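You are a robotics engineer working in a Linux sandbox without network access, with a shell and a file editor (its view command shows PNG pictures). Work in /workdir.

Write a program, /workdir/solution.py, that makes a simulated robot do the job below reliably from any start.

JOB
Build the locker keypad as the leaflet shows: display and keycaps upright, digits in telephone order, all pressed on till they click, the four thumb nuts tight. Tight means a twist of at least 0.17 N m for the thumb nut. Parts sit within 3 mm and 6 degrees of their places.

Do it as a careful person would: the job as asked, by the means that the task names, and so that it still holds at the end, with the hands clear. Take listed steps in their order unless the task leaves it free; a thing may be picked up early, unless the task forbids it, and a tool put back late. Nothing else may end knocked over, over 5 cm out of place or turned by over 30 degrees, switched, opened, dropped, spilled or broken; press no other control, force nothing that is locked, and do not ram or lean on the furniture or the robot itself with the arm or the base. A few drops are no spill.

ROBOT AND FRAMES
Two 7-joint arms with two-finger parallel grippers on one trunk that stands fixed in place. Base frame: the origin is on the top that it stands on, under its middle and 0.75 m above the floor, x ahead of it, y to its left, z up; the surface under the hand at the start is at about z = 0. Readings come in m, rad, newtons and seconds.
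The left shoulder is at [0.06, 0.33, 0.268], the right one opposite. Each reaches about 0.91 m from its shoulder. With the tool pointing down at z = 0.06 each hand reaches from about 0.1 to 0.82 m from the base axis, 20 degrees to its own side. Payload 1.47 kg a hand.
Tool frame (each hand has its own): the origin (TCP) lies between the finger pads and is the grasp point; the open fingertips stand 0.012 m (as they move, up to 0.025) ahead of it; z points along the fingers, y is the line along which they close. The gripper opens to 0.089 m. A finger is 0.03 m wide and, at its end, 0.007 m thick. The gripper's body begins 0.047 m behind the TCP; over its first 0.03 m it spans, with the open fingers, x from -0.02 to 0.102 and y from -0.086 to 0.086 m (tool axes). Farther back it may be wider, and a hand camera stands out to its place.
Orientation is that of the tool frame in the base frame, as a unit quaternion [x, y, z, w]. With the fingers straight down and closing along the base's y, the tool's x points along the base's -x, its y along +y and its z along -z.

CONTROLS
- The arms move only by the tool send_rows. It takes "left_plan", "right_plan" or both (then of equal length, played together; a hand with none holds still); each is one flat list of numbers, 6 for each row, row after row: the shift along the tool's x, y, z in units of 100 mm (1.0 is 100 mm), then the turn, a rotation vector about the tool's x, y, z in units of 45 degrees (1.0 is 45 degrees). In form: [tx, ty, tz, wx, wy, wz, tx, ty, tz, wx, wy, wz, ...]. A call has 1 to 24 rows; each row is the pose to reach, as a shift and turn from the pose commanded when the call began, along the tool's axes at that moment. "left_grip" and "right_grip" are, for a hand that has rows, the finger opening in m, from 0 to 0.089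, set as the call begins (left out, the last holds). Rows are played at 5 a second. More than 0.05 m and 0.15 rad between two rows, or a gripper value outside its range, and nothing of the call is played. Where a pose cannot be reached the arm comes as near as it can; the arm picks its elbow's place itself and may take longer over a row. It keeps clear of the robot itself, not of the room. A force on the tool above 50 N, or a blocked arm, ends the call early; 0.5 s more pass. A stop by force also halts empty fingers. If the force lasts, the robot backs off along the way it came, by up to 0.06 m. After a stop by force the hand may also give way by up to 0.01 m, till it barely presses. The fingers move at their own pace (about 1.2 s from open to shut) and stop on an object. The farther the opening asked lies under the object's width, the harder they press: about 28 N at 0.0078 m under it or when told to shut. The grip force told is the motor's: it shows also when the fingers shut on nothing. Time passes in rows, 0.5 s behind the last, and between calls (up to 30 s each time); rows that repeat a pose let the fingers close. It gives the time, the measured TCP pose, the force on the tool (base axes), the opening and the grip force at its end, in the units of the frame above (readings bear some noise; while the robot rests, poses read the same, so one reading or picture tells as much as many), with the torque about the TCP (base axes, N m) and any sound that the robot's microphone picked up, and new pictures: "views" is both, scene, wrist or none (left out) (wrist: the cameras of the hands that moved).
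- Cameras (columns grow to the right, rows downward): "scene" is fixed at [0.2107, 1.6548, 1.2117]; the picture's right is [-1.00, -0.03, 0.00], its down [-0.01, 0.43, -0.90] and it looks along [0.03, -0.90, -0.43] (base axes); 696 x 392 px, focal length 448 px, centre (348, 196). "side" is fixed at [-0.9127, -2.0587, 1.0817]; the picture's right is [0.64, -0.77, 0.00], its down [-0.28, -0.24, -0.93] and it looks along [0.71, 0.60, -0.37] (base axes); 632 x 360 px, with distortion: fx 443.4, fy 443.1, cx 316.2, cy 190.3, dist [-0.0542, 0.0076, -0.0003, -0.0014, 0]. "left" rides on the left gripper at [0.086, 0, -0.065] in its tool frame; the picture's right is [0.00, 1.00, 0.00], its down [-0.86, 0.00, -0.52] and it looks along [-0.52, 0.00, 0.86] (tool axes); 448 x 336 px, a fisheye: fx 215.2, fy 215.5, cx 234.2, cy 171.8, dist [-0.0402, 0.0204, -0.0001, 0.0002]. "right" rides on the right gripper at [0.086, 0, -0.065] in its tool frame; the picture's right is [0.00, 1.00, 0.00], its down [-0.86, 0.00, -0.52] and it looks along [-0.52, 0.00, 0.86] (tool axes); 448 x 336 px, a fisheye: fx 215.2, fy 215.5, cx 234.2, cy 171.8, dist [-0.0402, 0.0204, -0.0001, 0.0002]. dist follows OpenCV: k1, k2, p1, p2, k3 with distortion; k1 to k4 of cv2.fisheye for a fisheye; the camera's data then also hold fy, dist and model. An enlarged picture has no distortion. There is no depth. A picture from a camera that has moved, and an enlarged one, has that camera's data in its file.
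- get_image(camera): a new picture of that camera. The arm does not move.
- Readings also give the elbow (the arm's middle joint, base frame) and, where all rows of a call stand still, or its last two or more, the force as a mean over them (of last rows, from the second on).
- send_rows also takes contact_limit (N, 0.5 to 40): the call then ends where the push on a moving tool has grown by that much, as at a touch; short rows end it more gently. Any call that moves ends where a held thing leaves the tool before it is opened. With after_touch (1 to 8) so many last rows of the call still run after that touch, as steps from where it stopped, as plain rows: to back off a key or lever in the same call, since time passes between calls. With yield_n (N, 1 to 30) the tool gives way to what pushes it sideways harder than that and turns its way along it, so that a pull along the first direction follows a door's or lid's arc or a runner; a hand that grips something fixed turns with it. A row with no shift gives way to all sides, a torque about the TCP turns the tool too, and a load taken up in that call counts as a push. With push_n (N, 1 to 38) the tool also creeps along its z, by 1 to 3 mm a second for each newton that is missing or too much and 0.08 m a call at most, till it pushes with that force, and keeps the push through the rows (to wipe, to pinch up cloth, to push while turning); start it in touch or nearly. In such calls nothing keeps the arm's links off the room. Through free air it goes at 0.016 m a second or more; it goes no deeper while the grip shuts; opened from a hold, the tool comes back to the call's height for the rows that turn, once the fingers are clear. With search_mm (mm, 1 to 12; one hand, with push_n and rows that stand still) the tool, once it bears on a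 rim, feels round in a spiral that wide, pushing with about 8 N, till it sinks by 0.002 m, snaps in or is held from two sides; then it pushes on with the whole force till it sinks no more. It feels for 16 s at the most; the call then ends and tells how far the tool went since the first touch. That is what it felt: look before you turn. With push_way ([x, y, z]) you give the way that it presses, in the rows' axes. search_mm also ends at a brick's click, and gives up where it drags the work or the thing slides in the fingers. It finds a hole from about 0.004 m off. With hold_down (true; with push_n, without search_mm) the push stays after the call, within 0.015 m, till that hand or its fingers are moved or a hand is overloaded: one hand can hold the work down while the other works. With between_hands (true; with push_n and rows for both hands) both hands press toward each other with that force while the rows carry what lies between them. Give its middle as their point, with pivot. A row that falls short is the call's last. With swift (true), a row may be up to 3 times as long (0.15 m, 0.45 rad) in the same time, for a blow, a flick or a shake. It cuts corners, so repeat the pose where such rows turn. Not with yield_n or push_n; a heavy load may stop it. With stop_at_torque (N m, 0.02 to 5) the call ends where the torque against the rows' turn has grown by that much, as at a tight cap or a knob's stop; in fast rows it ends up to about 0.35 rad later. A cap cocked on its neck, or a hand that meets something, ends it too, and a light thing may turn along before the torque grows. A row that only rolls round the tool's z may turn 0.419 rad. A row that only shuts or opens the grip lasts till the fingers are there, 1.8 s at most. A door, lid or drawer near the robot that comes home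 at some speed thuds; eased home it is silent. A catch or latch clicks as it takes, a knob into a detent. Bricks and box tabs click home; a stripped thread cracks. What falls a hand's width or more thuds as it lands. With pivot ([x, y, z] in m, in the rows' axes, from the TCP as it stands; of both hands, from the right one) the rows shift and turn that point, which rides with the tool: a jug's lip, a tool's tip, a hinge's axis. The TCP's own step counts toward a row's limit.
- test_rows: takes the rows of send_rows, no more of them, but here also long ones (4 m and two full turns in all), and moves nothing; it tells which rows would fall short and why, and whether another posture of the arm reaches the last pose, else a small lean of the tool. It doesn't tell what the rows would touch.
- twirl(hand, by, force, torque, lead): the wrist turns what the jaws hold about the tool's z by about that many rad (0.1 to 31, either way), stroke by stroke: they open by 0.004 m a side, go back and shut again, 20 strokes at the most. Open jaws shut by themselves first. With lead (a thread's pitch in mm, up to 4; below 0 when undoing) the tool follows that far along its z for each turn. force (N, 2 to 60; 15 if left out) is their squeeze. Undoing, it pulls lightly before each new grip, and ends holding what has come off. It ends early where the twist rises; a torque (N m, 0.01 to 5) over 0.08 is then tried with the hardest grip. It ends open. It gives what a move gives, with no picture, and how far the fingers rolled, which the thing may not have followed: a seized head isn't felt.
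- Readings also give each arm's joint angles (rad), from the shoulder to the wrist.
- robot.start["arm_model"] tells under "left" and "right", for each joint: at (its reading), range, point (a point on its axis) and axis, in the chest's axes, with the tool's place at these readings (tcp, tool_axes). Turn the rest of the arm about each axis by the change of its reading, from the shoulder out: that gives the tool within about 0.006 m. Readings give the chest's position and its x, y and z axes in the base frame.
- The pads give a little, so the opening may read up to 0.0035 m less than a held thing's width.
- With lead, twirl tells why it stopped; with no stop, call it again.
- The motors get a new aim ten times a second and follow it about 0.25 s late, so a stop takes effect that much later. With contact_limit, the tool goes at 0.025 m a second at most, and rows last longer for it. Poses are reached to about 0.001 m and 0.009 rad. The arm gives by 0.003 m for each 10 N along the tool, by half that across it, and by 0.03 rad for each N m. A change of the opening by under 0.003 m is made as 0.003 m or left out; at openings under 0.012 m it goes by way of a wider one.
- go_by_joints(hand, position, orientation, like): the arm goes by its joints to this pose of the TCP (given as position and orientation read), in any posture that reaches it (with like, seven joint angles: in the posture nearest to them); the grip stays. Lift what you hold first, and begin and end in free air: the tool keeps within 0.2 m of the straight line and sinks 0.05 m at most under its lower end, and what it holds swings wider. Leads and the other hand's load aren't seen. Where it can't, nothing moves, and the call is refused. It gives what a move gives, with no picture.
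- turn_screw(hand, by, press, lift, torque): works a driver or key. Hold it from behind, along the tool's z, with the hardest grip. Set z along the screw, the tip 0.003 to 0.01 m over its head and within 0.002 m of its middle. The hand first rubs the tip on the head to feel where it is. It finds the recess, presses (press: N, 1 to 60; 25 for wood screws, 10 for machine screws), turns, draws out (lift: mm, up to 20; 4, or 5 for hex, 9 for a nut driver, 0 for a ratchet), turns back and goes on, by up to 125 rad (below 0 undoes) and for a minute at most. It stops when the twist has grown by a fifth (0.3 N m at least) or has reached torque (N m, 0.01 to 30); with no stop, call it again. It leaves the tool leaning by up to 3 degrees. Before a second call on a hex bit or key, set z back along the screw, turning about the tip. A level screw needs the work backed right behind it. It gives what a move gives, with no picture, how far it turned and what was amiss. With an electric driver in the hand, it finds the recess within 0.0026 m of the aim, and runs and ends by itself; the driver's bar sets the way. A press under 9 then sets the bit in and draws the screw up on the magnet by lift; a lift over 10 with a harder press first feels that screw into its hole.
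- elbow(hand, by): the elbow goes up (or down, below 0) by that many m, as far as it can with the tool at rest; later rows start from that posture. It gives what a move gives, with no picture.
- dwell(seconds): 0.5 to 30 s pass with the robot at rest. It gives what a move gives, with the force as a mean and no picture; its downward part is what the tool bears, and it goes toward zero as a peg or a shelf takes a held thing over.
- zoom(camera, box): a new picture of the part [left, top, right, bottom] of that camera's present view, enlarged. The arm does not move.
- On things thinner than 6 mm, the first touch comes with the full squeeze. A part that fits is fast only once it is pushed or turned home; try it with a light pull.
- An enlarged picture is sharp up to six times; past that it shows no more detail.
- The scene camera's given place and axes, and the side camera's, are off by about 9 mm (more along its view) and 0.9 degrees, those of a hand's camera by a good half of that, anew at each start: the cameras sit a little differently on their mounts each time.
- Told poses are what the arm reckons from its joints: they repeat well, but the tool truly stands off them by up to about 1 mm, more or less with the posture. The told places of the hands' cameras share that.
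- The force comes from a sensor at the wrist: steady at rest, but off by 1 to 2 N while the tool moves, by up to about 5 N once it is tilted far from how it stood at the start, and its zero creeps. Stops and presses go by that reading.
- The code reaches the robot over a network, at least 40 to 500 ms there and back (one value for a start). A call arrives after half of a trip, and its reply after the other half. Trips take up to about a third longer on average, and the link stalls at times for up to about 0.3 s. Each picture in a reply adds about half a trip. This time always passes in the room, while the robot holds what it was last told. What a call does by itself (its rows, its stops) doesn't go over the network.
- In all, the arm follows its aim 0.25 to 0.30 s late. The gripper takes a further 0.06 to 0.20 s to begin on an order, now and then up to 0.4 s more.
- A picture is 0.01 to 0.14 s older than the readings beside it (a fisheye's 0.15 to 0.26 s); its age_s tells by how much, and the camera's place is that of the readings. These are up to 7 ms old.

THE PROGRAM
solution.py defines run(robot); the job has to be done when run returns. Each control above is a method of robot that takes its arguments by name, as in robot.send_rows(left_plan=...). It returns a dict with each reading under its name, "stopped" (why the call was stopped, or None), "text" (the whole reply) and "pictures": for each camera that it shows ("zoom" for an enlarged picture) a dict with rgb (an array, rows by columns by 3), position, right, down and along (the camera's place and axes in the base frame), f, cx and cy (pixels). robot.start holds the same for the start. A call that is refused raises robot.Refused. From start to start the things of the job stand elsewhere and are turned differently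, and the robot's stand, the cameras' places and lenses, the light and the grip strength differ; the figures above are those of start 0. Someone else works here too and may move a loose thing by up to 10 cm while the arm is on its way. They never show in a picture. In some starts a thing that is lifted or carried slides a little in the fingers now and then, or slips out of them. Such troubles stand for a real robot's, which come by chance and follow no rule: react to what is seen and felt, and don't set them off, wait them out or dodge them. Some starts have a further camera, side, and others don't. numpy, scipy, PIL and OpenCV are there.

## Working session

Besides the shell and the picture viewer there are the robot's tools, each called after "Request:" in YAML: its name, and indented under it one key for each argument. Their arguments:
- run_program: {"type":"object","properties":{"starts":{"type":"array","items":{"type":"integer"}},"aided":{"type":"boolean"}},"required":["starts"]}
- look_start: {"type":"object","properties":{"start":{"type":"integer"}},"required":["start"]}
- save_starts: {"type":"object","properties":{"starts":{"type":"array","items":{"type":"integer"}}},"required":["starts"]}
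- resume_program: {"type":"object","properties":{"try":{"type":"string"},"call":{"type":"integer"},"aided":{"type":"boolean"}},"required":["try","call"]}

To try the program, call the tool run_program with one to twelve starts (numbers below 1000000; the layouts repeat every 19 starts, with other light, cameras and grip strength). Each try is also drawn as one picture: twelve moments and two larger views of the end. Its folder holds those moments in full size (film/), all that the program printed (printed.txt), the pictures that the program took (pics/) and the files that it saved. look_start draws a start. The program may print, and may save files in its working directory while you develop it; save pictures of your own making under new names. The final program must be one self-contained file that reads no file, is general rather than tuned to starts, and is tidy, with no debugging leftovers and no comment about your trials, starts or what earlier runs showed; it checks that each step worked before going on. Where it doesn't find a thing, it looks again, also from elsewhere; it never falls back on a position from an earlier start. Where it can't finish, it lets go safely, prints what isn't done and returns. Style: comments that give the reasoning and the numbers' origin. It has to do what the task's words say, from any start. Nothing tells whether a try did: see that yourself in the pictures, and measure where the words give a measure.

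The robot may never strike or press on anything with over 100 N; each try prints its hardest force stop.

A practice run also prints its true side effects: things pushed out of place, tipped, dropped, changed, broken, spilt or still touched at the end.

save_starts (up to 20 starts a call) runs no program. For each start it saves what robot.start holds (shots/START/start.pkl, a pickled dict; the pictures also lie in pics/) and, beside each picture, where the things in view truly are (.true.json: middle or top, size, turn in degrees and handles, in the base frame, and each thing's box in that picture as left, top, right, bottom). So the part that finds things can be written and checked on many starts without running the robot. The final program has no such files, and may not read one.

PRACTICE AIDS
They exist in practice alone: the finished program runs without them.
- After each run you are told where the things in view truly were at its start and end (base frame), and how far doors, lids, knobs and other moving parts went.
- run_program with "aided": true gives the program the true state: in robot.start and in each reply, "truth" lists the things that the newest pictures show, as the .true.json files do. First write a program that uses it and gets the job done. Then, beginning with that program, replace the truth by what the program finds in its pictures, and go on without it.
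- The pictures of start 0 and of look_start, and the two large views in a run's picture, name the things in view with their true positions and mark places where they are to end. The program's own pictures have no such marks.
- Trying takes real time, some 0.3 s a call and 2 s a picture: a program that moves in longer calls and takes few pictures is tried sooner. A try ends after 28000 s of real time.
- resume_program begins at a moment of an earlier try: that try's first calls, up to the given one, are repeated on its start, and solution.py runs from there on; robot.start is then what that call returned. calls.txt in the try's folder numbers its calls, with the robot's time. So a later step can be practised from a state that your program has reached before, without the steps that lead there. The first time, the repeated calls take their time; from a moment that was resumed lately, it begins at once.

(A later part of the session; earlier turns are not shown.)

```bash
cd /workdir; cat src/e_bench.py
```

```text
# ---------------------------------------------------------------- moving among the things

@functools.cache
def hand_points(opening_mm):
    """Points on the hand, each with the room it needs: the fingers' shape is known to
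    1 mm, the rest only roughly."""
    solids = gripper(opening_mm * MM)
    skins = [(solid.skin(5 * MM), 0) if solid.high[2] > 0 else (solid.skin(16 * MM), 4 * MM) for solid in solids]
    return np.vstack([np.c_[skin, np.full(len(skin), room)] for skin, room in skins])


def clearance(poses, points, solids):
    """The least room, up to 30 mm, that points (tool frame, as in hand_points) keep from the solids."""
    places = np.vstack([pose.apply(points[:, :3]) for pose in poses])
    room = np.tile(points[:, 3], len(poses))
    low, high = places.min(0) - 0.03, places.max(0) + 0.03
    least = 0.03
    for solid in solids:
        if (solid.bounds[1] > low).all() and (solid.bounds[0] < high).all():
            near = places[:, 2] < solid.bounds[1][2] + 0.03
            least = (solid.distance(places[near]) - room[near]).min(initial=least)
    return least


class Part:
    """A part of the keypad. One that was only seen from afar is rough: its place may be 5 mm off.
    Its label tells which seat it belongs on: a cap's sign, a nut's stud, another part's name.
    One that has fallen on other things has a floor: it lies that much higher than usual."""

    def __init__(self, shape, pose, rough=False, floor=0.0):
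        self.shape, self.pose, self.rough, self.floor = shape, pose, rough, floor
        self.label, self.fitter, self.done = None, None, False
        self.swing, self.turned = None, 0.0  # a nut's free range of yaws, and how far it has been run down

    def solids(self):
        if not self.rough:
            return self.shape.placed(self.pose)
        half = self.shape.solids[0].high[:2] + 5 * MM if self.shape is DISPLAY else (0.018, 0.018)
        return [Box((*half, 0), (-half[0], -half[1], 0.032), flat(*self.pose.p[:2], 0, self.pose.yaw))]

    @property
    def outline(self):
        return printed(self.shape, self.label) if self.label in INK else self.shape


# Where a hand is to go, the poses that it must be able to reach from there, and its opening on the way.
Aim = collections.namedtuple("Aim", "pose then grip", defaults=((), None))


class Motion:
    """What is known to stand on the table, and the ways of the hands among it."""

    def __init__(self, robot):
        readings = dict(robot.start)
        self.left, self.right = self.arms = [Arm(robot, name, readings) for name in ("left", "right")]
        self.mat = None
        self.loose, self.fitted = [], []  # the first of the fitted is the housing itself
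        # The arms' columns, and the camera pole with its foot.
        self.own = [solid.moved(Pose(arm.shoulder * [1, 1, 0])) for arm in self.arms for solid in disc(72, (0, 330))]
        self.own += [block((-50, 50), (-50, 50), (0, 60)), block((-100, 30), (-35, 35), (0, 900))]

    def solids(self, without=None, floors=True):
        fixed = [solid.moved(self.mat) for solid in ROOM + BATTENS + FLOORS * floors] if self.mat else []
        return self.own + fixed + [solid for part in self.loose + self.fitted if part is not without for solid in part.solids()]

    def load(self, arm, opening=None):
        """Points on the hand and on what it holds."""
        points = [hand_points(round((opening or arm.opening) / MM))]
        if arm.held:
            skin = np.vstack([solid.skin(8 * MM) for solid in arm.held.shape.placed(arm.hold)])
            points.append(np.c_[skin, np.zeros(len(skin))])
        return np.vstack(points)

    @staticmethod
    def home(arm, height):
        """A place well out in front of the arm's column, where the hand can turn freely."""
        return np.array([0.44, 0.28 * arm.side, height])

    def styles(self, arm, goal, height):
        """Ways to the goal at a height: level; back from the wall; turning last; turning first;
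        turning out in the open, perhaps after a step away from the table's end."""
        start, end = (Pose((*pose.p[:2], height), pose.R) for pose in (arm.pose, goal))
        inward = [Pose((np.clip(pose.p[0], 0.3, 0.42), *pose.p[1:]), pose.R) for pose in (start, end)]
        in_the_open = [Pose(self.home(arm, height), pose.R) for pose in (start, end)]
        return [[start, *corners, end, goal] for corners in (
            [], inward, [Pose(end.p, start.R)], [Pose(start.p, end.R)],
            in_the_open, [start.shifted(-0.14 * arm.side * Y), *in_the_open])]

    def way(self, arm, aim, roundabout=False):
        """Goals that lead to the aim through free air, each style as low as it clears the things; or None."""
        points, solids = self.load(arm), self.solids()
        need = min(0.012, clearance([arm.pose, aim.pose], points, solids)) - 1.5 * MM
        height = max(arm.pose.p[2], aim.pose.p[2])
        level, *others = zip(*[self.styles(arm, aim.pose, height + lift) for lift in (0, 0.04, 0.09, 0.15)])
        for style in others if roundabout else ([[aim.pose]], level):
            goals = next((goals for goals in style if clearance(arm.route(goals, 0.015), points, solids) > need), None)
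            if goals and arm.reaches([*goals, *aim.then]):
                return goals
        return None

    def go(self, arm, goals, grip=None):
        arm.move(*goals, grip=grip, stride=0.03 if arm.held else 0.04)
        arm.raise_elbow()

    def unwind(self, arm):
        """Takes the hand out into the open and untwists the arm."""
        for R in (arm.pose.R, down(np.pi)):
            aim = Aim(Pose(self.home(arm, 0.22), R))
            goals = self.way(arm, aim) or self.way(arm, aim, roundabout=True)
            if goals:
                self.go(arm, goals)

    def reach(self, arm, aims, purpose):
        """Takes the hand to the first of the aims that it has a way to, and gives that aim's index.
        If there is none, the arm's posture may be to blame, so it is unwound for a second round."""
        for unwound, roundabout in itertools.product((False, True), repeat=2):
            if aims and unwound and not roundabout:
                log('   unwind')
                self.unwind(arm)
            for index, aim in enumerate(aims):
                goals = self.way(arm, aim, roundabout)
                if goals:
                    if index or roundabout: log('   reach', purpose, index, roundabout, len(goals))
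                    self.go(arm, goals, aim.grip)
                    return index
        raise NoWay(f"the {arm.name} arm has no way to {purpose}")

    def park(self, arm):
        """Over its own end of the mat, out of the other arm's way and out of its pictures."""
        goal = Pose(self.mat.apply((0.14, arm.side * 0.46, 0.27)), down(arm.side * 90 * DEG))
        if gap(arm.pose, goal)[0] > 0.03:
            self.reach(arm, [Aim(goal, grip=0.04)], "its resting place")

    def use(self, arm):
        self.park(self.left if arm is self.right else self.right)
        return arm

    def view(self, arm, target, half, distance=0.19, earlier=()):
        """A picture of the target from a new side, 30 degrees or more from the earlier views."""
        options, yaw = [], lean_and_yaw(arm.pose.R)[1]
        for spin, lean, (ahead, aside), far in itertools.product(
                range(0, 360, 30), (0, -15, 20, 40), ((10, -21), (10, 21), (28, 0), (-6, 0)), (1, 1.3)):
            pose = aimed(target, distance * far, down(yaw + spin * DEG, lean * DEG), ahead * DEG, aside * DEG)
            toward = unit(pose.apply(CAMERA.p) - target)
            if (toward[2] > 0.75 and arm.strain(pose) < OUT_OF_REACH
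                    and all(toward @ unit(view.camera.p - target) < 0.866 for view in earlier)):
                options.append((arm.effort(pose) + abs(lean) / 15 + 4 * far - 3 * toward[2], pose))
        points, solids = self.load(arm), self.solids()
        tall = [solid for solid in solids if solid.distance(target) > 5 * MM]
        free = (Aim(pose) for _, pose in sorted(options, key=lambda option: option[0])
                if clearance([pose], points, solids) > 0.012 and not hidden(target, pose.apply(CAMERA.p), tall))
        self.reach(arm, list(itertools.islice(free, 6)), "a good view")
        return arm.look(target, half)

    def two_views(self, arm, target, half, distance=0.19):
        first = self.view(arm, target, half, distance)
        return [first, self.view(arm, target, half, distance, [first])]


# ---------------------------------------------------------------- finding the things

# The big parts' outlines, and the heights of their origins as they are laid out.
BIG = {PLATE: ((0.3, 0.17), 0.0225), BOARD: ((0.24, 0.136), 0.014), HOUSING: ((0.3, 0.17), MAT_TOP)}


class Finding(Motion):
    """Finds the parts with the hands' cameras."""

    def __init__(self, robot):
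        super().__init__(robot)
        self.shifts = itertools.cycle((0, 0.04, -0.04))  # each new survey looks from elsewhere
        self.fallen = {}  # the last known poses of the parts that got away

    def overlook(self, arm, y):
        """Two pictures from 0.45 m above that span the table's depth at this y."""
        self.reach(arm, [Aim(aimed(np.array([0.37, y, 0.01]), distance, down(arm.side * 90 * DEG, -12 * DEG), 12 * DEG, 0), grip=0.04)
                         for distance in (0.45, 0.4)], "a view of the table")
        return [arm.look(np.array([x, y - 0.04 * (arm is self.right), 0.01]), 0.16) for x in (0.25, 0.49)]

    def survey(self):
        """Looks over the whole table and finds all parts anew."""
        shift = next(self.shifts)
        if self.mat is None:
            self.mat = find_mat(self.overlook(self.left, 0.58 + shift) + self.overlook(self.left, 0.34 + shift))
        right, left = ([view for y in stations for view in self.overlook(self.use(arm), self.mat.p[1] + y + shift)]
                       for arm, stations in ((self.right, (-0.39, -0.1)), (self.left, (0.44, 0.15))))
        if not self.fitted:
            self.calibrate(self.left, PLATE, left)
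            self.calibrate(self.right, BOARD, right)
            self.mat = find_mat(left)
        views = left + right
        chart = self.chart(views, [])
        if not self.fitted:
            self.fitted = [self.find(HOUSING, views, chart)]
            self.fitted[0].done = True
        # A part that has fallen on it may hide the keypad; it is checked again before each fitting.
        self.shift_keypad(find_big(self.keypad(), *BIG[HOUSING], views, chart) or self.fitted[0].pose)
        note(views, self.keypad(), self.fitted[0].pose, 'survey')
        self.loose = [self.find(shape, views, self.chart(views, self.fitted)) for shape in (BOARD, PLATE) if not self.has(shape)]
        for place, shapes in self.chart(views, self.loose + self.fitted).blobs():
            near = [view for view in views if view.inside(view.project(place), 15)]
            if near and all(solid.distance(place) > 3 * MM for part in self.loose for solid in part.solids()):
                pose, share, shape = max(((*find_small(shape, place, near), shape) for shape in shapes), key=lambda f: f[1])
                if share > (0.5 if shape is DISPLAY else 0.3):
                    self.loose.append(Part(shape, flat(*(pose.p if shape is DISPLAY else place)[:2], 0.016, pose.yaw), True))

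    def chart(self, views, parts):
        """A map that leaves out the fixed things and these parts."""
        hiding = [solid.moved(self.mat) for solid in ROOM + BATTENS] + self.own
        return Map(views, self.mat, hiding + [solid for part in parts for solid in part.solids()])

    def find(self, shape, views, chart):
        pose = find_big(shape, *BIG[shape], views, chart, self.fallen.get(shape))
        if pose is None:
            raise Trouble(f"the {shape.name} was not found")
        return Part(shape, pose)

    def calibrate(self, arm, shape, views):
        """Calibrates the arm's camera on a big part, with five views from round about it."""
        (length, _), height = BIG[shape]
        pose = self.find(shape, views, self.chart(views, [])).pose
        self.use(arm)
        round_about = []
        for yaw, slant in ((30, 30), (90, 0), (150, 15), (215, 25), (270, 30)):
            goals = self.way(arm, Aim(aimed(pose.p, 0.28, down(arm.side * yaw * DEG, (slant - 12) * DEG), 12 * DEG, 0)))
            if goals:
                self.go(arm, goals)
                round_about.append(arm.look(pose.p, 0.56 * length))
        calibrate(arm, shape, pose, height, round_about, views)

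    def has(self, shape):
        return next((part for part in self.fitted if part.shape is shape), None)

    def keypad(self):
        """The housing with all that is fitted to it as one shape; the small parts only hide edges."""
        edges, lines, solids = [], [], []
        for part in self.fitted:
            pose = self.fitted[0].pose.inverse() @ part.pose
            solids += part.shape.placed(pose)
            if part.shape in BIG:
                points = np.c_[pose.apply(part.shape.points[:, :3]), part.shape.points[:, 3:] @ pose.R.T]
                edges.append(points[~part.shape.thin])
                lines.append(points[part.shape.thin])
        return Shape("keypad", edges, solids, lines)

    def shift_keypad(self, pose):
        """Takes the keypad to lie there. Its outline is the same after a half turn, which it cannot have made."""
        last = self.fitted[0].pose
        shift = flat(*pose.p[:2], MAT_TOP, last.yaw + wrap(2 * (pose.yaw - last.yaw)) / 2) @ last.inverse()
        for part in self.fitted:
            part.pose = shift @ part.pose

    def find_keypad(self, views, blockers=()):
        """Finds the keypad where it was last seen, give or take the few mm that a push drags it."""
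        pose, share = locate(self.keypad(), self.fitted[0].pose, views, ON_A_SURFACE * [1, 1, 0.4, 0.25, 0.25, 0.4], blockers=blockers)
        log('keypad', ps(pose), round(share, 2)); note(views, self.keypad(), pose, 'keypad')
        if share < 0.5:
            raise Trouble("the keypad is not where it was")
        self.shift_keypad(pose)

    def rummage(self, shape):
        """Looks for a small part that has fallen on a big one, which the survey's map leaves out.
        The tops that it may lie on are 22 (the loose plate) to 58 mm (the caps) above the table."""
        best, most = None, 0.55
        for big, half in itertools.product([part for part in self.fitted[:1] + self.loose if part.shape in BIG], (-0.075, 0.075)):
            middle = flat(*big.pose.apply(half * X)[:2], 0.04, big.pose.yaw)
            views = self.two_views(self.use(self.left if middle.p[1] > 0 else self.right), middle.p, 0.11, 0.22)
            for x, y, floor in itertools.product(*[np.linspace(-0.068, 0.068, 9)] * 2, (0.02, 0.044)):
                pose, share = find_small(shape, middle.apply((x, y, 0)), views, floor)
                if share > most and all(gap(pose, part.pose)[0] > 8 * MM for part in self.fitted if part.shape is shape):
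                    best, most = pose, share
            log('rummage', best and ps(best), most); note(views, shape, best or middle, 'search')
        if best:
            self.loose.append(Part(shape, best, floor=best.p[2] - 0.02))

    def examine(self, arm, part):
        """Looks at a part from two sides or more, to know just how it lies and what it is."""
        shape, place, label = part.shape, part.pose.p, None
        if shape in BIG:
            views = self.two_views(arm, place, 0.17, 0.26)
            pose, share = locate(shape, part.pose, views, ANYHOW * [1, 1, 0.4, 0.2, 0.2, 0.4])
            log('big', ps(pose), round(share, 2)); note(views, shape, pose, 'big')
            if share < 0.6:
                raise Trouble(f"the {shape.name} is not where it was")
            part.pose, part.label = pose, shape.name
            return views
        views = self.two_views(arm, place, 0.075)
        while True:
            pose, share = find_small(shape, place, views, part.floor)
            log('examine', shape.name, ps(pose), round(share, 2), len(views))
            found = share > 0.45
            if found:
                pose, label = (levelled(way_up(pose, views)), None) if shape is NUT else recognise(shape, pose, views)
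            # A print that faces sideways may take four views to be seen.
            if label or found and shape is NUT or len(views) > 2 + found:
                break
            try:
                views.append(self.view(arm, place, 0.075, earlier=views))
            except NoWay:
                break
        if not found:
            note(views, shape, pose, 'missed')
            raise Trouble(f"the {shape.name} is not where it was")
        part.pose, part.label, part.rough = pose, label, False
        note(views, part.outline, pose, 'examine')
        # The neighbours' exact places tell how much room the fingers have.
        for other in self.loose:
            if other.rough and all(view.inside(view.project(other.pose.p), 50) for view in views[:2]):
                pose, share = find_small(other.shape, other.pose.p, views)
                if share > 0.5:
                    other.pose, other.rough = pose, False
        return views
```

```bash
cd /workdir; cat src/f_handling.py
```

```text
# ---------------------------------------------------------------- picking up and setting down

Grip = collections.namedtuple("Grip", "centres width depth yaws release")

# Per part: the points that it may be gripped round, its width there, how far the fingertips go
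# past that point, the tool's yaws, and the opening that lets it go once it is fitted (all in mm).
# The plate is taken by a flange and the board by its middle switch, with the camera over
# a long side: from there the board leaves the housing in sight.
GRIPS = {BOARD: Grip([(-4, 0, 2)], 16, 0, (90, 270), 27),
         PLATE: Grip([(0, 83.75, 3), (0, -83.75, 3)], 2.5, 0, (0, 180), 16),
         DISPLAY: Grip([(0, 0, 0)], 40, -1, (90, 270), 44),
         CAP: Grip([(0, 0, 0)], 28, 0.5, range(0, 360, 90), 32),
         NUT: Grip([(0, 0, 0)], 24.4, 4, range(0, 360, 20), 34)}

# The tilts (degrees) from which a part that is let go settles upright, on its side or upside
# down, with a good margin to its tipping angles, and the price of the regrips that follow.
RESTS = {CAP: [(0, 30, 0), (90, 15, 10), (180, 30, 20)],
         NUT: [(0, 20, 0), (90, 12, 10), (180, 25, 20)],
         DISPLAY: [(0, 25, 0)]}


def grip_pose(shape, centre, yaw, pitch, offset, deeper):
    """The tool's pose in the part's frame, pitched about the closing line, with the part an
    offset along the pads and deeper between them than usual (degrees and mm)."""
    grip, R = GRIPS[shape], down(yaw * DEG, pitch * DEG)
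    return Pose(MM * np.array(centre) - R @ (offset * MM, 0, tip_length(grip.width * MM) - (grip.depth + deeper) * MM), R)


def square_in_hand(shape, hold):
    """Whether a part that is held like this can be pushed straight onto its seat."""
    if shape in BIG:
        return True
    usual = grip_pose(shape, (0, 0, 0), 0, 0, 0, 0).inverse()
    return -hold.R[2, 2] > np.cos(13 * DEG) and abs(hold.p[0]) < 7.5 * MM and hold.p[2] - usual.p[2] < 4.5 * MM


def ways_down(shape, hold):
    """How a held part can be left on a flat top: (price, the hand's lean, the part's height when
    it is let go, the drop from there), the best first."""
    corners = np.vstack([np.c_[solid.corners, np.full(8, 1.5 * MM if solid.high[2] > 0 else 6 * MM)]
                         for solid in gripper(GRIPS[shape].width * MM)])
    ways = []
    for lean in np.arange(-75, 46, 5):
        R = down(0, lean * DEG)
        lying = R @ hold.R
        height = shape.depth(lying)
        drop = max(0, (corners[:, 3] - (corners[:, :3] - hold.p) @ R[2]).max() - height)
        for rest, allowed, price in RESTS[shape]:
            off = abs(Pose(R=lying).tilt / DEG - rest)
            if off <= allowed and drop < 5 * MM:
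                ways.append((price + 3 * (off / allowed) ** 2 + abs(lean) / 40 + drop / (2 * MM), lean * DEG, height + drop, drop))
    return sorted(ways)


@functools.cache
def price_of_hold(shape, pitch, offset, deeper):
    """The trouble that a grip leaves: none if the part can go straight to its seat."""
    grip = GRIPS[shape]
    hold = grip_pose(shape, grip.centres[0], grip.yaws[0], pitch, offset, deeper).inverse()
    unsure = abs(offset) / 6 + max(-deeper, 0) / 3
    direct = unsure + abs(pitch) / 10 if square_in_hand(shape, hold) else np.inf
    ways = [] if shape in BIG else ways_down(shape, hold)
    return direct, 7 + unsure / 2 + (ways[0][0] if ways else np.inf)


class Handling(Finding):
    """Gets a loose part into a hand so that it can be fitted, by way of regrips if it lies awkwardly."""

    def seat(self, part, label=None):
        """Where the part belongs; the heights are those of the parts' origins in the finished keypad."""
        housing, board, label = self.fitted[0], self.has(BOARD), label or part.label
        if part.shape in BIG:
            return housing.pose @ Pose((14 if part.shape is BOARD else 28.5) * MM * Z)
        if part.shape is NUT:
            return housing.pose @ Pose(np.r_[label, 38] * MM)
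        if part.shape is DISPLAY:
            return board.pose @ Pose((94 * MM, 0, 9 * MM))
        return board.pose @ Pose(np.r_[KEY_PLACES[KEY_ORDER.index(label)], 24.6] * MM)

    def on_seat(self, part, hold):
        """The tool's pose that has the part on its seat. A nut is put on in the middle of the hand's swing."""
        seat = self.seat(part)
        if part.shape is NUT:
            seat = flat(*seat.p, part.swing.mean() + Pose(R=FINGERS_DOWN @ hold.R).yaw)
        return seat @ hold.inverse()

    def assign(self, arm, part):
        """Settles which arm fits the part: this one, unless the seat is a strain for it. A nut
        gets a bare stud, and the range of yaws that the hand can swing through there."""
        taken = [other.label for other in self.fitted]  # a cap whose sign is among these was misread
        labels = [label for label in (STUD_PLACES if part.shape is NUT else [part.label]) if label and label not in taken]
        options = [(max(fitter.strain(Pose(self.seat(part, label).p, FINGERS_DOWN)), 0.015), fitter is not arm, k, fitter, label)
                   for k, label in enumerate(labels) for fitter in self.arms]
        part.fitter, part.label = min(options)[3:] if options else (arm, None)
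        if part.shape is NUT:
            place, solids = self.seat(part).p + 0.02 * Z, self.solids(part)
            yaws = np.arctan2(*(place - part.fitter.shoulder)[1::-1]) + np.arange(20, 341, 10) * DEG
            runs = ndimage.label([clearance([Pose(place + up * Z, down(yaw)) for up in (0, 0.04)], hand_points(36), solids) > 1.5 * MM
                                  for yaw in yaws])[0]
            if not runs.any():
                raise Trouble("there is no room round a stud")
            part.swing = yaws[runs == np.bincount(runs)[1:].argmax() + 1][[0, -1]]
            log('stud', part.label, part.fitter.name, np.degrees(part.swing))

    def price_of_fitting(self, arm, part, hold):
        """How awkward it is to fit the part held like this; infinite where it cannot be done.
        The fingers' blocks are a little larger than the fingers, so they may overlap a neighbour by 0.7 mm."""
        if part.label is None or arm is not part.fitter or not square_in_hand(part.shape, hold):
            return np.inf
        tool = self.on_seat(part, hold)
        room = clearance([tool, tool.shifted(0.03 * Z)], hand_points(GRIPS[part.shape].release), self.solids(part))
        if room < -0.7 * MM or abs(arm.twist(tool)) > 3.0 or arm.strain(tool) > OUT_OF_REACH:
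            return np.inf
        return 2 * max(0.8 - room / MM, 0) + arm.awkwardness(tool) / 5 * (part.shape is not NUT)

    def grips(self, arm, part):
        """All ways to take the part, the best first: (price, what names the hand's orientation, the tool's
        pose, the hold, whether the part is to go straight to its seat). A part that leans may also be
        taken with the closing line nearer to level; the pads then square it."""
        shape, options = part.shape, []
        small = shape not in BIG
        for centre, yaw in itertools.product(GRIPS[shape].centres, GRIPS[shape].yaws):
            axis = part.pose.R @ down(yaw * DEG)[:, 1]
            for level in (0, 0.5, 1) if abs(axis[2]) > 0.1 else (1,):
                squaring = swing(axis, unit(axis * [1, 1, 1 - level]))
                squared = Pose(part.pose.p, turn(squaring) @ part.pose.R)
                for pitch in range(-180, 180, 10) if small else (0,):
                    tool = squared @ grip_pose(shape, centre, yaw, pitch, 0, 0)
                    if (np.linalg.norm(squaring) > 28 * DEG or abs(axis[2]) > 0.7 or tool.R[2, 2] > -0.3
                            or arm.strain(tool) > OUT_OF_REACH):
                        continue
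                    price = np.linalg.norm(squaring) / (8 * DEG) + 2 * (1 + tool.R[2, 2]) + arm.effort(tool) / 5
                    for shifts in itertools.product((0, 3, -3, 6, -6, 11, -11), (0, 3, -3, -5.5)) if small else [(0, 0)]:
                        options += [(price + more, (level, centre, yaw, pitch), squared, shifts, direct)
                                    for more, direct in zip(price_of_hold(shape, pitch, *shifts), (True, False))
                                    if more < np.inf]
        for price, name, squared, shifts, direct in sorted(options, key=lambda option: option[0]):
            tool = grip_pose(shape, *name[1:], *shifts)
            yield price, name, squared @ tool, tool.inverse(), direct

    def best_grips(self, arm, part):
        """The best few grips that have room round them, each with the hand turned another way:
        (price, the tool's pose, the hold, the opening)."""
        width = round(GRIPS[part.shape].width)
        others = [solid for solid in self.solids(part) if solid.distance(part.pose.p) < 0.35]
        best = {}
        for price, name, tool, hold, direct in self.grips(arm, part):
            prices = sorted(grip[0] for grip in best.values())
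            if len(prices) >= 8 and price > prices[2] or prices and price > prices[0] + 30:
                break
            for opening, cramped in ((width + 16, 0), (width + 9, 0.5)):
                to_beat = best.get(name, [np.inf])[0]
                points = hand_points(opening)
                if price + cramped < to_beat and clearance([tool], points, others) > MM:
                    room = clearance([tool @ Pose(-k * 0.012 * Z) for k in range(5)], points, others + part.solids())
                    total = price + cramped + max(3.5 - room / MM, 0) + (self.price_of_fitting(arm, part, hold) if direct else 0)
                    if room > MM and total < to_beat:
                        best[name] = total, tool, hold, opening * MM
        return sorted(best.values(), key=lambda grip: grip[0])[:8]

    def pick(self, arm, part, views):
        """Takes up a part that has just been examined in these views."""
        shape, grips = part.shape, self.best_grips(arm, part)
        aims = [Aim(tool @ Pose(-0.05 * Z), [tool, tool.shifted(0.055 * Z)], opening) for _, tool, _, opening in grips]
        log('grips', [round(g[0], 1) for g in grips])
        _, tool, hold, _ = grips[self.reach(arm, aims, f"grip the {shape.name}")]
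        log('grip', ps(tool), 'lean', round(np.degrees(np.arccos(np.clip(-tool.R[2, 2], -1, 1)))), 'hold', hs(hold), arm.opening, 'strain', round(arm.strain(tool), 3))
        # A last look from right above, as someone may have moved the part meanwhile.
        view = arm.look(part.pose.p, 0.12 if shape in BIG else 0.06)
        freedom = ON_A_SURFACE if shape in BIG else ANYHOW * np.repeat([0.5, 0.02 if shape is NUT else 0.5], 3)
        pose = locate(part.outline, part.pose, views + [view], freedom)[0]
        still_there = fit(part.outline, pose, [view], (4, 2), ANYHOW * 0.1)[1]
        log('last look', ps(pose), round(still_there, 2)); note([view], part.outline, pose, 'last')
        if still_there < 0.45:
            raise Trouble(f"the {shape.name} is not where it was")
        tool, part.pose = pose @ part.pose.inverse() @ tool, pose
        arm.move(tool @ Pose(-0.022 * Z))
        arm.feel(tool, 4, 4 * MM)
        if gap(arm.pose, tool)[0] > 3 * MM:
            raise Trouble(f"a finger met something on its way to the {shape.name}")
        arm.grip(0)
        log('gripped', arm.opening, (arm.pose.inverse() @ tool).p * 1000)
        self.check_grip(arm, shape)
        # The pads centre the part along the closing line and leave it where it is otherwise.
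        arm.held, arm.hold = part, hold.shifted((arm.pose.inverse() @ tool).p * [1, 0, 1])
        self.loose.remove(part)
        arm.move(arm.pose.shifted(0.01 * Z), arm.pose.shifted(0.055 * Z), stride=0.012)
        self.second_opinion(arm, self.see_hold(arm))

    @staticmethod
    def check_grip(arm, shape):
        """The pads give by up to 3.5 mm, and a nut's knurls or a slight skew add to the width."""
        width = GRIPS[shape].width * MM
        if not max(width - 3.5 * MM, 1.5 * MM) < arm.opening < width + 5 * MM:
            raise Trouble(f"the {shape.name} is not rightly in the fingers")

    def see_hold(self, arm):
        """Measures how the part sits in the fingers now; it can slide along the pads and turn between them."""
        part, expected = arm.held, arm.pose @ arm.hold
        self.check_grip(arm, part.shape)
        view = arm.look(expected.p, 0.13 if part.shape in BIG else 0.06 if part.shape is DISPLAY else 0.032)
        freedom = np.array([3 * MM, MM, 2 * MM, 0.03, 0.04, 0.01] if part.shape in BIG else [5 * MM, MM, 3 * MM, 0.02, 0.2, 0.02])
        pose, share = locate(part.outline, expected, [view], freedom, arm.pose.R)
        if share < 0.65:
            log('   hold?', hs(arm.pose.inverse() @ pose), round(share, 2))
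            wider = locate(part.outline, expected, [view], freedom * [2.5, 1, 3, 1.5, 2, 1.5], arm.pose.R, count=300)
            pose, share = wider if wider[1] > share + 0.05 else (pose, share)
        log('hold', hs(arm.hold), '->', hs(arm.pose.inverse() @ pose), round(share, 2)); note([view], part.outline, pose, 'hold')
        if share < 0.5:
            raise Trouble(f"the {part.shape.name} is not rightly in the fingers")
        arm.hold = arm.pose.inverse() @ pose
        return view

    @staticmethod
    def second_opinion(arm, view):
        """In the fingers a small part is seen from nearer than ever. A print that now reads
        otherwise than before leaves the part without a label, so that it is examined anew."""
        part, pose = arm.held, arm.pose @ arm.hold
        if part.shape is NUT and gap(way_up(pose, [view]), pose)[1] > 90 * DEG:
            log('DOUBT')
            arm.hold = arm.hold @ Pose(R=turn(np.pi * X))
        elif part.label in INK:
            upright, label, correlation = read_print(part.shape, pose, [view])
            log('   in hand', label, round(correlation, 2))
            if correlation > 0.55 and (label != part.label or gap(upright, pose)[1] > 45 * DEG):
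                log('DOUBT')
                part.label = None

    def free_spots(self, arms):
        """Places on the mat with room all round, those best that are roomy, near the first arm's
        hand, and at a handy 0.4 m from the arms' columns."""
        spots = self.mat.apply([(x, y, 0.01) for x in np.arange(0.05, 0.32, 0.02) for y in np.arange(-0.41, 0.42, 0.02)])
        room = np.min([solid.distance(spots) for solid in self.solids(floors=False)], 0)
        prices = np.linalg.norm(spots - arms[0].pose.p, axis=1) - 8 * np.minimum(room, 0.07)
        prices += 3 * np.max([abs(np.linalg.norm((spots - arm.shoulder)[:, :2], axis=1) - 0.4) for arm in arms], 0)
        chosen = []
        for k in np.argsort(prices):
            if room[k] > 0.035 and all(np.linalg.norm(spots[k] - other) > 0.06 for other in chosen):
                chosen.append(spots[k])
        return chosen[:5]

    def places_to_leave(self, arm, opening):
        """The best few of (the tool's pose, the drop from there) for leaving the held part: a big
        one where it came from, a small one on a free spot, as upright as the hand can turn it."""
        part, options = arm.held, []
        if part.shape in BIG:
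            return [(part.pose @ arm.hold.inverse(), 0)]
        for (price, lean, height, drop), (rank, spot), yaw in itertools.product(
                ways_down(part.shape, arm.hold), enumerate(self.free_spots([arm, part.fitter])), range(0, 360, 30)):
            R = down(yaw * DEG, lean)
            tool = Pose((*spot[:2], MAT_TOP + height) - R @ arm.hold.p, R)
            if arm.strain(tool) < OUT_OF_REACH:
                options.append((price + rank / 3 + arm.effort(tool) / 5, tool, drop))
        points, solids = self.load(arm, opening), self.solids(floors=False)
        free = ((tool, drop) for _, tool, drop in sorted(options, key=lambda option: option[0])
                if clearance([tool, tool @ Pose(-0.04 * Z)], points, solids) > 6 * MM)
        return list(itertools.islice(free, 8))

    def set_down(self, arm):
        """Leaves the held part on the mat, feeling for the touch."""
        part, opening = arm.held, (GRIPS[arm.held.shape].width + 12) * MM
        places = self.places_to_leave(arm, opening)
        aims = [Aim(tool.shifted(0.035 * Z), [tool]) for tool, _ in places]
        tool, drop = places[self.reach(arm, aims, f"set the {part.shape.name} down")]
        log('set down', ps(tool), 'lean', round(np.degrees(np.arccos(np.clip(-tool.R[2, 2], -1, 1)))), 'part', ps(tool @ arm.hold), 'drop', drop * 1000)
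        if not arm.feel(tool.shifted(5 * MM * Z), 3, 4 * MM)["stopped"]:
            arm.feel(tool.shifted(-MM * Z * (drop == 0)), 2.5, MM)
        part.pose, part.rough, part.floor, part.label = arm.pose @ arm.hold, part.shape not in BIG, 0.0, None
        self.loose.append(part)
        arm.release(opening)
        arm.withdraw()
```

```bash
cd /workdir; cat src/a_base.py src/b_parts.py
```

```text
import collections
import contextlib
import functools
import itertools

import cv2
import numpy as np
from scipy import ndimage
from scipy.spatial.transform import Rotation

MM = 1e-3
DEG = np.pi / 180
X, Y, Z = np.eye(3)


class Trouble(Exception):
    """A step has failed in a way that calls for a new look and a new attempt."""


class NoWay(Trouble):
    """An arm has no free way to its aim."""


# ---------------------------------------------------------------- geometry

def unit(v):
    return v / np.maximum(np.linalg.norm(v, axis=-1, keepdims=True), 1e-12)


def turn(rotvec):
    return Rotation.from_rotvec(np.asarray(rotvec, float)).as_matrix()


def rotvec(matrix):
    return Rotation.from_matrix(matrix).as_rotvec()


def wrap(angle):
    return (angle + np.pi) % (2 * np.pi) - np.pi


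def swing(a, b):
    """The shortest turn that takes the unit vector a to b, as a rotation vector."""
    axis = np.cross(a, b)
    return unit(axis) * np.arctan2(np.linalg.norm(axis), a @ b)


class Pose:
    """A place p and an orientation R; a @ b chains two poses."""

    def __init__(self, p=(0, 0, 0), R=np.eye(3)):
        self.p, self.R = np.array(p, float), np.array(R, float)

    def __matmul__(self, other):
        return Pose(self.apply(other.p), self.R @ other.R)

    def apply(self, points):
        return np.asarray(points, float) @ self.R.T + self.p

    def inverse(self):
        return Pose(-self.R.T @ self.p, self.R.T)

    def shifted(self, by):
        return Pose(self.p + by, self.R)

    @property
    def yaw(self):
        return np.arctan2(self.R[1, 0] - self.R[0, 1], self.R[0, 0] + self.R[1, 1])

    @property
    def tilt(self):
        return np.arccos(np.clip(self.R[2, 2], -1, 1))


def flat(x, y, z, yaw=0.0):
    return Pose((x, y, z), turn(yaw * Z))


def gap(a, b):
    """Distance and angle between two poses."""
    return np.linalg.norm(a.p - b.p), np.linalg.norm(rotvec(a.R.T @ b.R))


FINGERS_DOWN = np.diag([-1.0, 1.0, -1.0])


def down(yaw, lean=0.0):
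    """Tool orientation with the fingers down. At yaw 0 the camera is on the -x side;
    a positive lean turns about the closing line and lowers the camera."""
    return turn(yaw * Z) @ turn(-lean * Y) @ FINGERS_DOWN


def lean_and_yaw(R):
    """Splits a tool orientation into a turn off the vertical and a yaw as in down()."""
    lean = swing(-Z, R[:, 2])
    return lean, Pose(R=turn(-lean) @ R @ FINGERS_DOWN).yaw


class Box:
    """A solid block, given by two opposite corners in the frame of a pose."""

    def __init__(self, low, high, pose=Pose()):
        self.low, self.high, self.pose = np.minimum(low, high), np.maximum(low, high), pose

    def moved(self, pose):
        return Box(self.low, self.high, pose @ self.pose)

    def corners(self):
        return self.pose.apply(list(itertools.product(*zip(self.low, self.high))))

    def bounds(self):
        return self.corners.min(0), self.corners.max(0)

    def distance(self, points):
        """How far the points are from the block; negative inside."""
        q = (points - self.pose.p) @ self.pose.R
        d = np.maximum(self.low - q, q - self.high)
        return np.linalg.norm(np.maximum(d, 0), axis=-1) + np.minimum(d.max(-1), 0)

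    def hides(self, points, eye, shrink):
        """Which points the block covers as seen from the eye (slab test)."""
        q = (points - self.pose.p) @ self.pose.R
        d = (eye - points) @ self.pose.R
        d = np.where(abs(d) < 1e-9, 1e-9, d)
        a, b = (self.low + shrink - q) / d, (self.high - shrink - q) / d
        enter, leave = np.minimum(a, b).max(-1), np.maximum(a, b).min(-1)
        return (leave > np.maximum(enter, 0)) & (enter < 1)

    def skin(self, step):
        """Points on the block's surface, no more than step apart."""
        axes = [np.linspace(a, b, int(np.ceil((b - a) / step)) + 1) for a, b in zip(self.low, self.high)]
        q = np.stack(np.meshgrid(*axes), -1).reshape(-1, 3)
        return self.pose.apply(q[(np.isclose(q, self.low) | np.isclose(q, self.high)).any(1)])


def block(x, y, z):
    """A Box from three ranges in mm."""
    low, high = np.array([x, y, z], float).T * MM
    return Box(low, high)


def disc(radius, z):
    """Four blocks that together are nearly round (mm)."""
    return [block(radius * np.array([-0.92, 0.92]), radius * np.array([-0.39, 0.39]), z).moved(flat(0, 0, 0, k * np.pi / 4))
            for k in range(4)]


# ---------------------------------------------------------------- the parts
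# Sizes are in mm, as measured on the parts with the hand cameras. Each part's x points to
# the top of the keypad, its y to the left and its z out of its face.

def line(a, b, count, margin=0.15):
    """Points along an edge, each with the edge's direction."""
    a, b = np.array(a, float) * MM, np.array(b, float) * MM
    along = np.linspace(margin, 1 - margin, count)[:, None]
    return np.c_[a + along * (b - a), np.tile(unit(b - a), (count, 1))]


def outline(corners, z, step, margin=0.15):
    ends = zip(corners, corners[1:] + corners[:1])
    return np.vstack([line((*a, z), (*b, z), max(2, round(np.hypot(*np.subtract(a, b)) / step)), margin)
                      for a, b in ends])


def rectangle(x, y, z, half_x, half_y, step, margin=0.15):
    return outline([(x + half_x, y - half_y), (x + half_x, y + half_y),
                    (x - half_x, y + half_y), (x - half_x, y - half_y)], z, step, margin)


def circle(x, y, z, radius, count):
    a = np.arange(count) * 2 * np.pi / count
    return np.c_[np.c_[x + radius * np.cos(a), y + radius * np.sin(a), np.full(count, z)] * MM,
                 -np.sin(a), np.cos(a), np.zeros(count)]


class Shape:
    """What the camera should see of a part: sharp edges, thin bright lines, and the blocks
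    that hide them and that the hand has to keep clear of."""

    def __init__(self, name, edges, solids, lines=()):
        self.name, self.solids = name, solids
        self.points = np.vstack([*edges, *lines])
        self.thin = np.arange(len(self.points)) >= sum(map(len, edges))

    def placed(self, pose):
        return [solid.moved(pose) for solid in self.solids]

    def depth(self, R):
        """How far the part reaches down below its origin when turned like this."""
        return -min((solid.corners @ R[2]).min() for solid in self.solids)

    def seen_from(self, eye):
        """Edge points and directions in the part's frame, and which are thin lines."""
        shown = ~hidden(self.points[:, :3], eye, self.solids)
        return self.points[shown], self.thin[shown]

    def edges_from(self, eyes):
        """Edge points, their directions and their weights for each of many eyes."""
        edges = self.seen_from(eyes[0])[0].astype(np.float32)
        return edges[:, :3], edges[:, 3:], 1.0


class SmallShape(Shape):
    """A convex part, whose edges each lie between two faces. An edge is an outline where one
    face is turned to the eye and the other away; between two seen faces it is only a crease.
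    Each row of edges: point, direction, the faces' normals, rounding, weight as a crease."""

    def __init__(self, name, edges, solids):
        self.name, self.solids, self.table = name, solids, np.vstack(edges)
        self.points, self.first, self.second, self.rounding, self.crease = np.split(self.table, [6, 9, 12, 13], 1)

    def facing(self, eyes):
        a, b = (eyes @ normal.T - (self.points[:, :3] * normal).sum(1) for normal in (self.first, self.second))
        return a, b, (a * b < 0) + (np.minimum(a, b) > 0) * self.crease[:, 0]

    def seen_from(self, eye):
        a, b, weights = self.facing(eye)
        # On a rounded edge the outline runs where the line of sight grazes it.
        normal = unit(np.where((a * b < 0)[:, None], abs(b)[:, None] * self.first + abs(a)[:, None] * self.second,
                               self.first + self.second))
        edges = np.c_[self.points[:, :3] + self.rounding * (normal - self.first - self.second), self.points[:, 3:]]
        return edges[weights > 0.5], np.zeros((weights > 0.5).sum(), bool)

    def edges_from(self, eyes):
        points = self.points[:, :3] - 0.35 * self.rounding * (self.first + self.second)
        weights = self.facing(eyes)[2]
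        used = np.argsort(-weights)[:, :(weights > 0).sum(1).max()]
        return np.float32(points)[used], np.float32(self.points)[used, 3:], np.float32(np.take_along_axis(weights, used, 1))


def between(edges, first, second, rounding=0.0, crease=1.0):
    return np.hstack([edges, *(np.broadcast_to(v, (len(edges), 3)) for v in (first, second)),
                      np.tile([rounding * MM, crease], (len(edges), 1))])


def rounded_box(half, rounding, step, crease):
    edges = []
    for k, a, b in itertools.product(range(3), (1, -1), (1, -1)):
        along, first, second = np.roll(np.eye(3), -k, 0) * [[1], [a], [b]]
        middle = (first + second) * half
        edges.append(between(line(middle - along * half, middle + along * half, round(2 * half[k] / step)),
                             first, second, rounding, crease))
    return edges


def rim(z, radius, count, first, second, crease=1.0):
    """A round edge between two faces whose normals rise by these angles (degrees)."""
    edges = circle(0, 0, z, radius, count)
    normals = [unit(edges[:, :3] * [1, 1, 0]) * np.cos(rise * DEG) + Z * np.sin(rise * DEG) for rise in (first, second)]
    return between(edges, *normals, crease=crease)


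def hidden(points, eye, solids, shrink=0.4 * MM):
    covered = np.zeros(points.shape[:-1], bool)
    for solid in solids:
        covered |= solid.hides(points, eye, shrink)
    return covered


KEY_ORDER = "123456789C0K"  # K is the green OK key
KEY_PLACES = [(40 - 44 * row, 44 - 44 * column) for row in range(4) for column in range(3)]
STUD_PLACES = [(137, 66), (137, -66), (-137, 66), (-137, -66)]

# The housing's origin is the middle of its underside.
HOUSING = Shape(
    "housing",
    [rectangle(0, 0, 26, 149.7, 84.7, 8, 0.03), rectangle(0, 0, 26, 124, 72, 8, 0.03),
     outline([(22.5, -7.1), (22.5, 7.1), (45, 7.1), (45, 20.3), (67.8, 0), (45, -20.3), (45, -7.1)], 6.3, 2.5),
     *[rectangle(x, 0, 11.7, 4.8, 59.6, 12) for x in (-90, 0, 90)]],
    [block((-150, 150), (72 * s, 85 * s), (0, 26)) for s in (1, -1)]
    + [block((124 * s, 150 * s), (-85, 85), (0, 26)) for s in (1, -1)]
    + [block((-150, 150), (-85, 85), (0, 6)), block((150, 166), (-9, 9), (4, 22))]
    + [block((x - 3, x + 3), (y - 3, y + 3), (26, 41)) for x, y in STUD_PLACES])

# The board's origin is the middle of its upper face.
BOARD = Shape(
    "circuit board",
    [rectangle(0, 0, 0, 120, 68, 7, 0.03), rectangle(102, 0, 7, 3.9, 20, 5),
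     *[rectangle(x, y, 23.7, 2.9, 2.9, 3, 0.33) for x, y in KEY_PLACES],
     *[rectangle(x, y, 10, 7.75, 7.75, 7, 0.3) for x, y in KEY_PLACES]],
    [block((-120, 120), (-68, 68), (-2, 0)), block((98, 106), (-20, 20), (0, 7))]
    + [block((x - 8, x + 8), (y - 8, y + 8), (0, 10)) for x, y in KEY_PLACES]
    + [block((x - 3, x + 3), (y - 3, y + 3), (10, 24)) for x, y in KEY_PLACES],
    [rectangle(94.1, 0, 0, 21.1, 45.9, 8), *[rectangle(x, y, 0, 10.4, 10.4, 7, 0.25) for x, y in KEY_PLACES]])

# The plate's origin is the middle of its upper face; a flange stands on each long side.
PLATE = Shape(
    "front plate",
    [rectangle(0, 0, 0, 149.8, 84.7, 8, 0.03), rectangle(94, 0, 0, 22.7, 47.6, 6),
     *[rectangle(x, y, 0, 9.1, 9.1, 6, 0.25) for x, y in KEY_PLACES],
     *[circle(x, y, 0, 3.3, 8) for x, y in STUD_PLACES]],
    [block((-150, 150), (-85, 85), (-2.5, 0))] + [block((-85, 85), (82.5 * s, 85 * s), (0, 27.5)) for s in (1, -1)])

# The origins of cap and display are their middles. A cap has a square socket underneath.
CAP = SmallShape("keycap", rounded_box(np.array([14, 14, 8]), 1.5, 3.5, 0.4), [block((-14, 14), (-14, 14), (-8, 8))])
DISPLAY = SmallShape(
    "display", [*rounded_box(np.array([20, 45, 9]), 1.0, 7, 0.1), between(rectangle(0, 0, 9, 14.7, 39.85, 5, 0.1), Z, Z)],
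    [block((-20, 20), (-45, 45), (-9, 9))])

# A nut's origin is the middle of its knurled and chamfered disc, which stands on a boss.
# The disc hides the boss from 40 degrees above the level on.
NUT = SmallShape(
    "thumb nut",
    [*[rim(5.65 * s, 11.33, 24, 90 * s, 45 * s) for s in (1, -1)], *[rim(4.3 * s, 12.35, 24, 45 * s, 0, 0) for s in (1, -1)],
     rim(-9.5, 6.45, 12, -90, -50), rim(5.65, 2.75, 10, 90, 90), rim(-9.5, 2.75, 10, -90, -90),
     *[between(line(turn(a * Z) @ (12.45, 0, -4.3), turn(a * Z) @ (12.45, 0, 4.3), 3, 0.25),
               turn((a - 0.2) * Z) @ X, turn((a + 0.2) * Z) @ X, crease=0) for a in np.arange(16) * np.pi / 8]],
    disc(12.4, (-5.3, 5.3)) + [block((-5, 5), (-5, 5), (-9.5, 0))])

# The mat's origin is the middle of its near upper edge.
MAT = Shape(
    "mat",
    [line((0, -450, z), (0, 450, z), 60, 0.02) for z in (0, -12)]
    + [line((0, y, z), (400, y, z), 25, 0.03) for y in (-450, 450) for z in (0, -12)],
    [block((0, 535), (-450, 450), (-12, 0))])

# What is fixed, in the mat's frame: the table, the battens under the plate, the leaflet (leaning
# back by 31 degrees), the parcel locker, the window sill and the wall.
FLOORS = [*MAT.solids, block((-250, 545), (-605, 605), (-50, -12))]
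BATTENS = [block((43, 56), (157, 311), (0, 8)), block((281, 294), (157, 311), (0, 8))]
ROOM = [block((0, 150), (-213, 213), (0, 330)).moved(Pose((0.329, 0, 0), turn(31.2 * DEG * Y))),
        block((85, 600), (-1500, -635), (-700, 1000)), block((450, 600), (-400, 800), (330, 450)),
        block((545, 700), (-1500, 1500), (-700, 1500))]
MAT_TOP = 0.012
```

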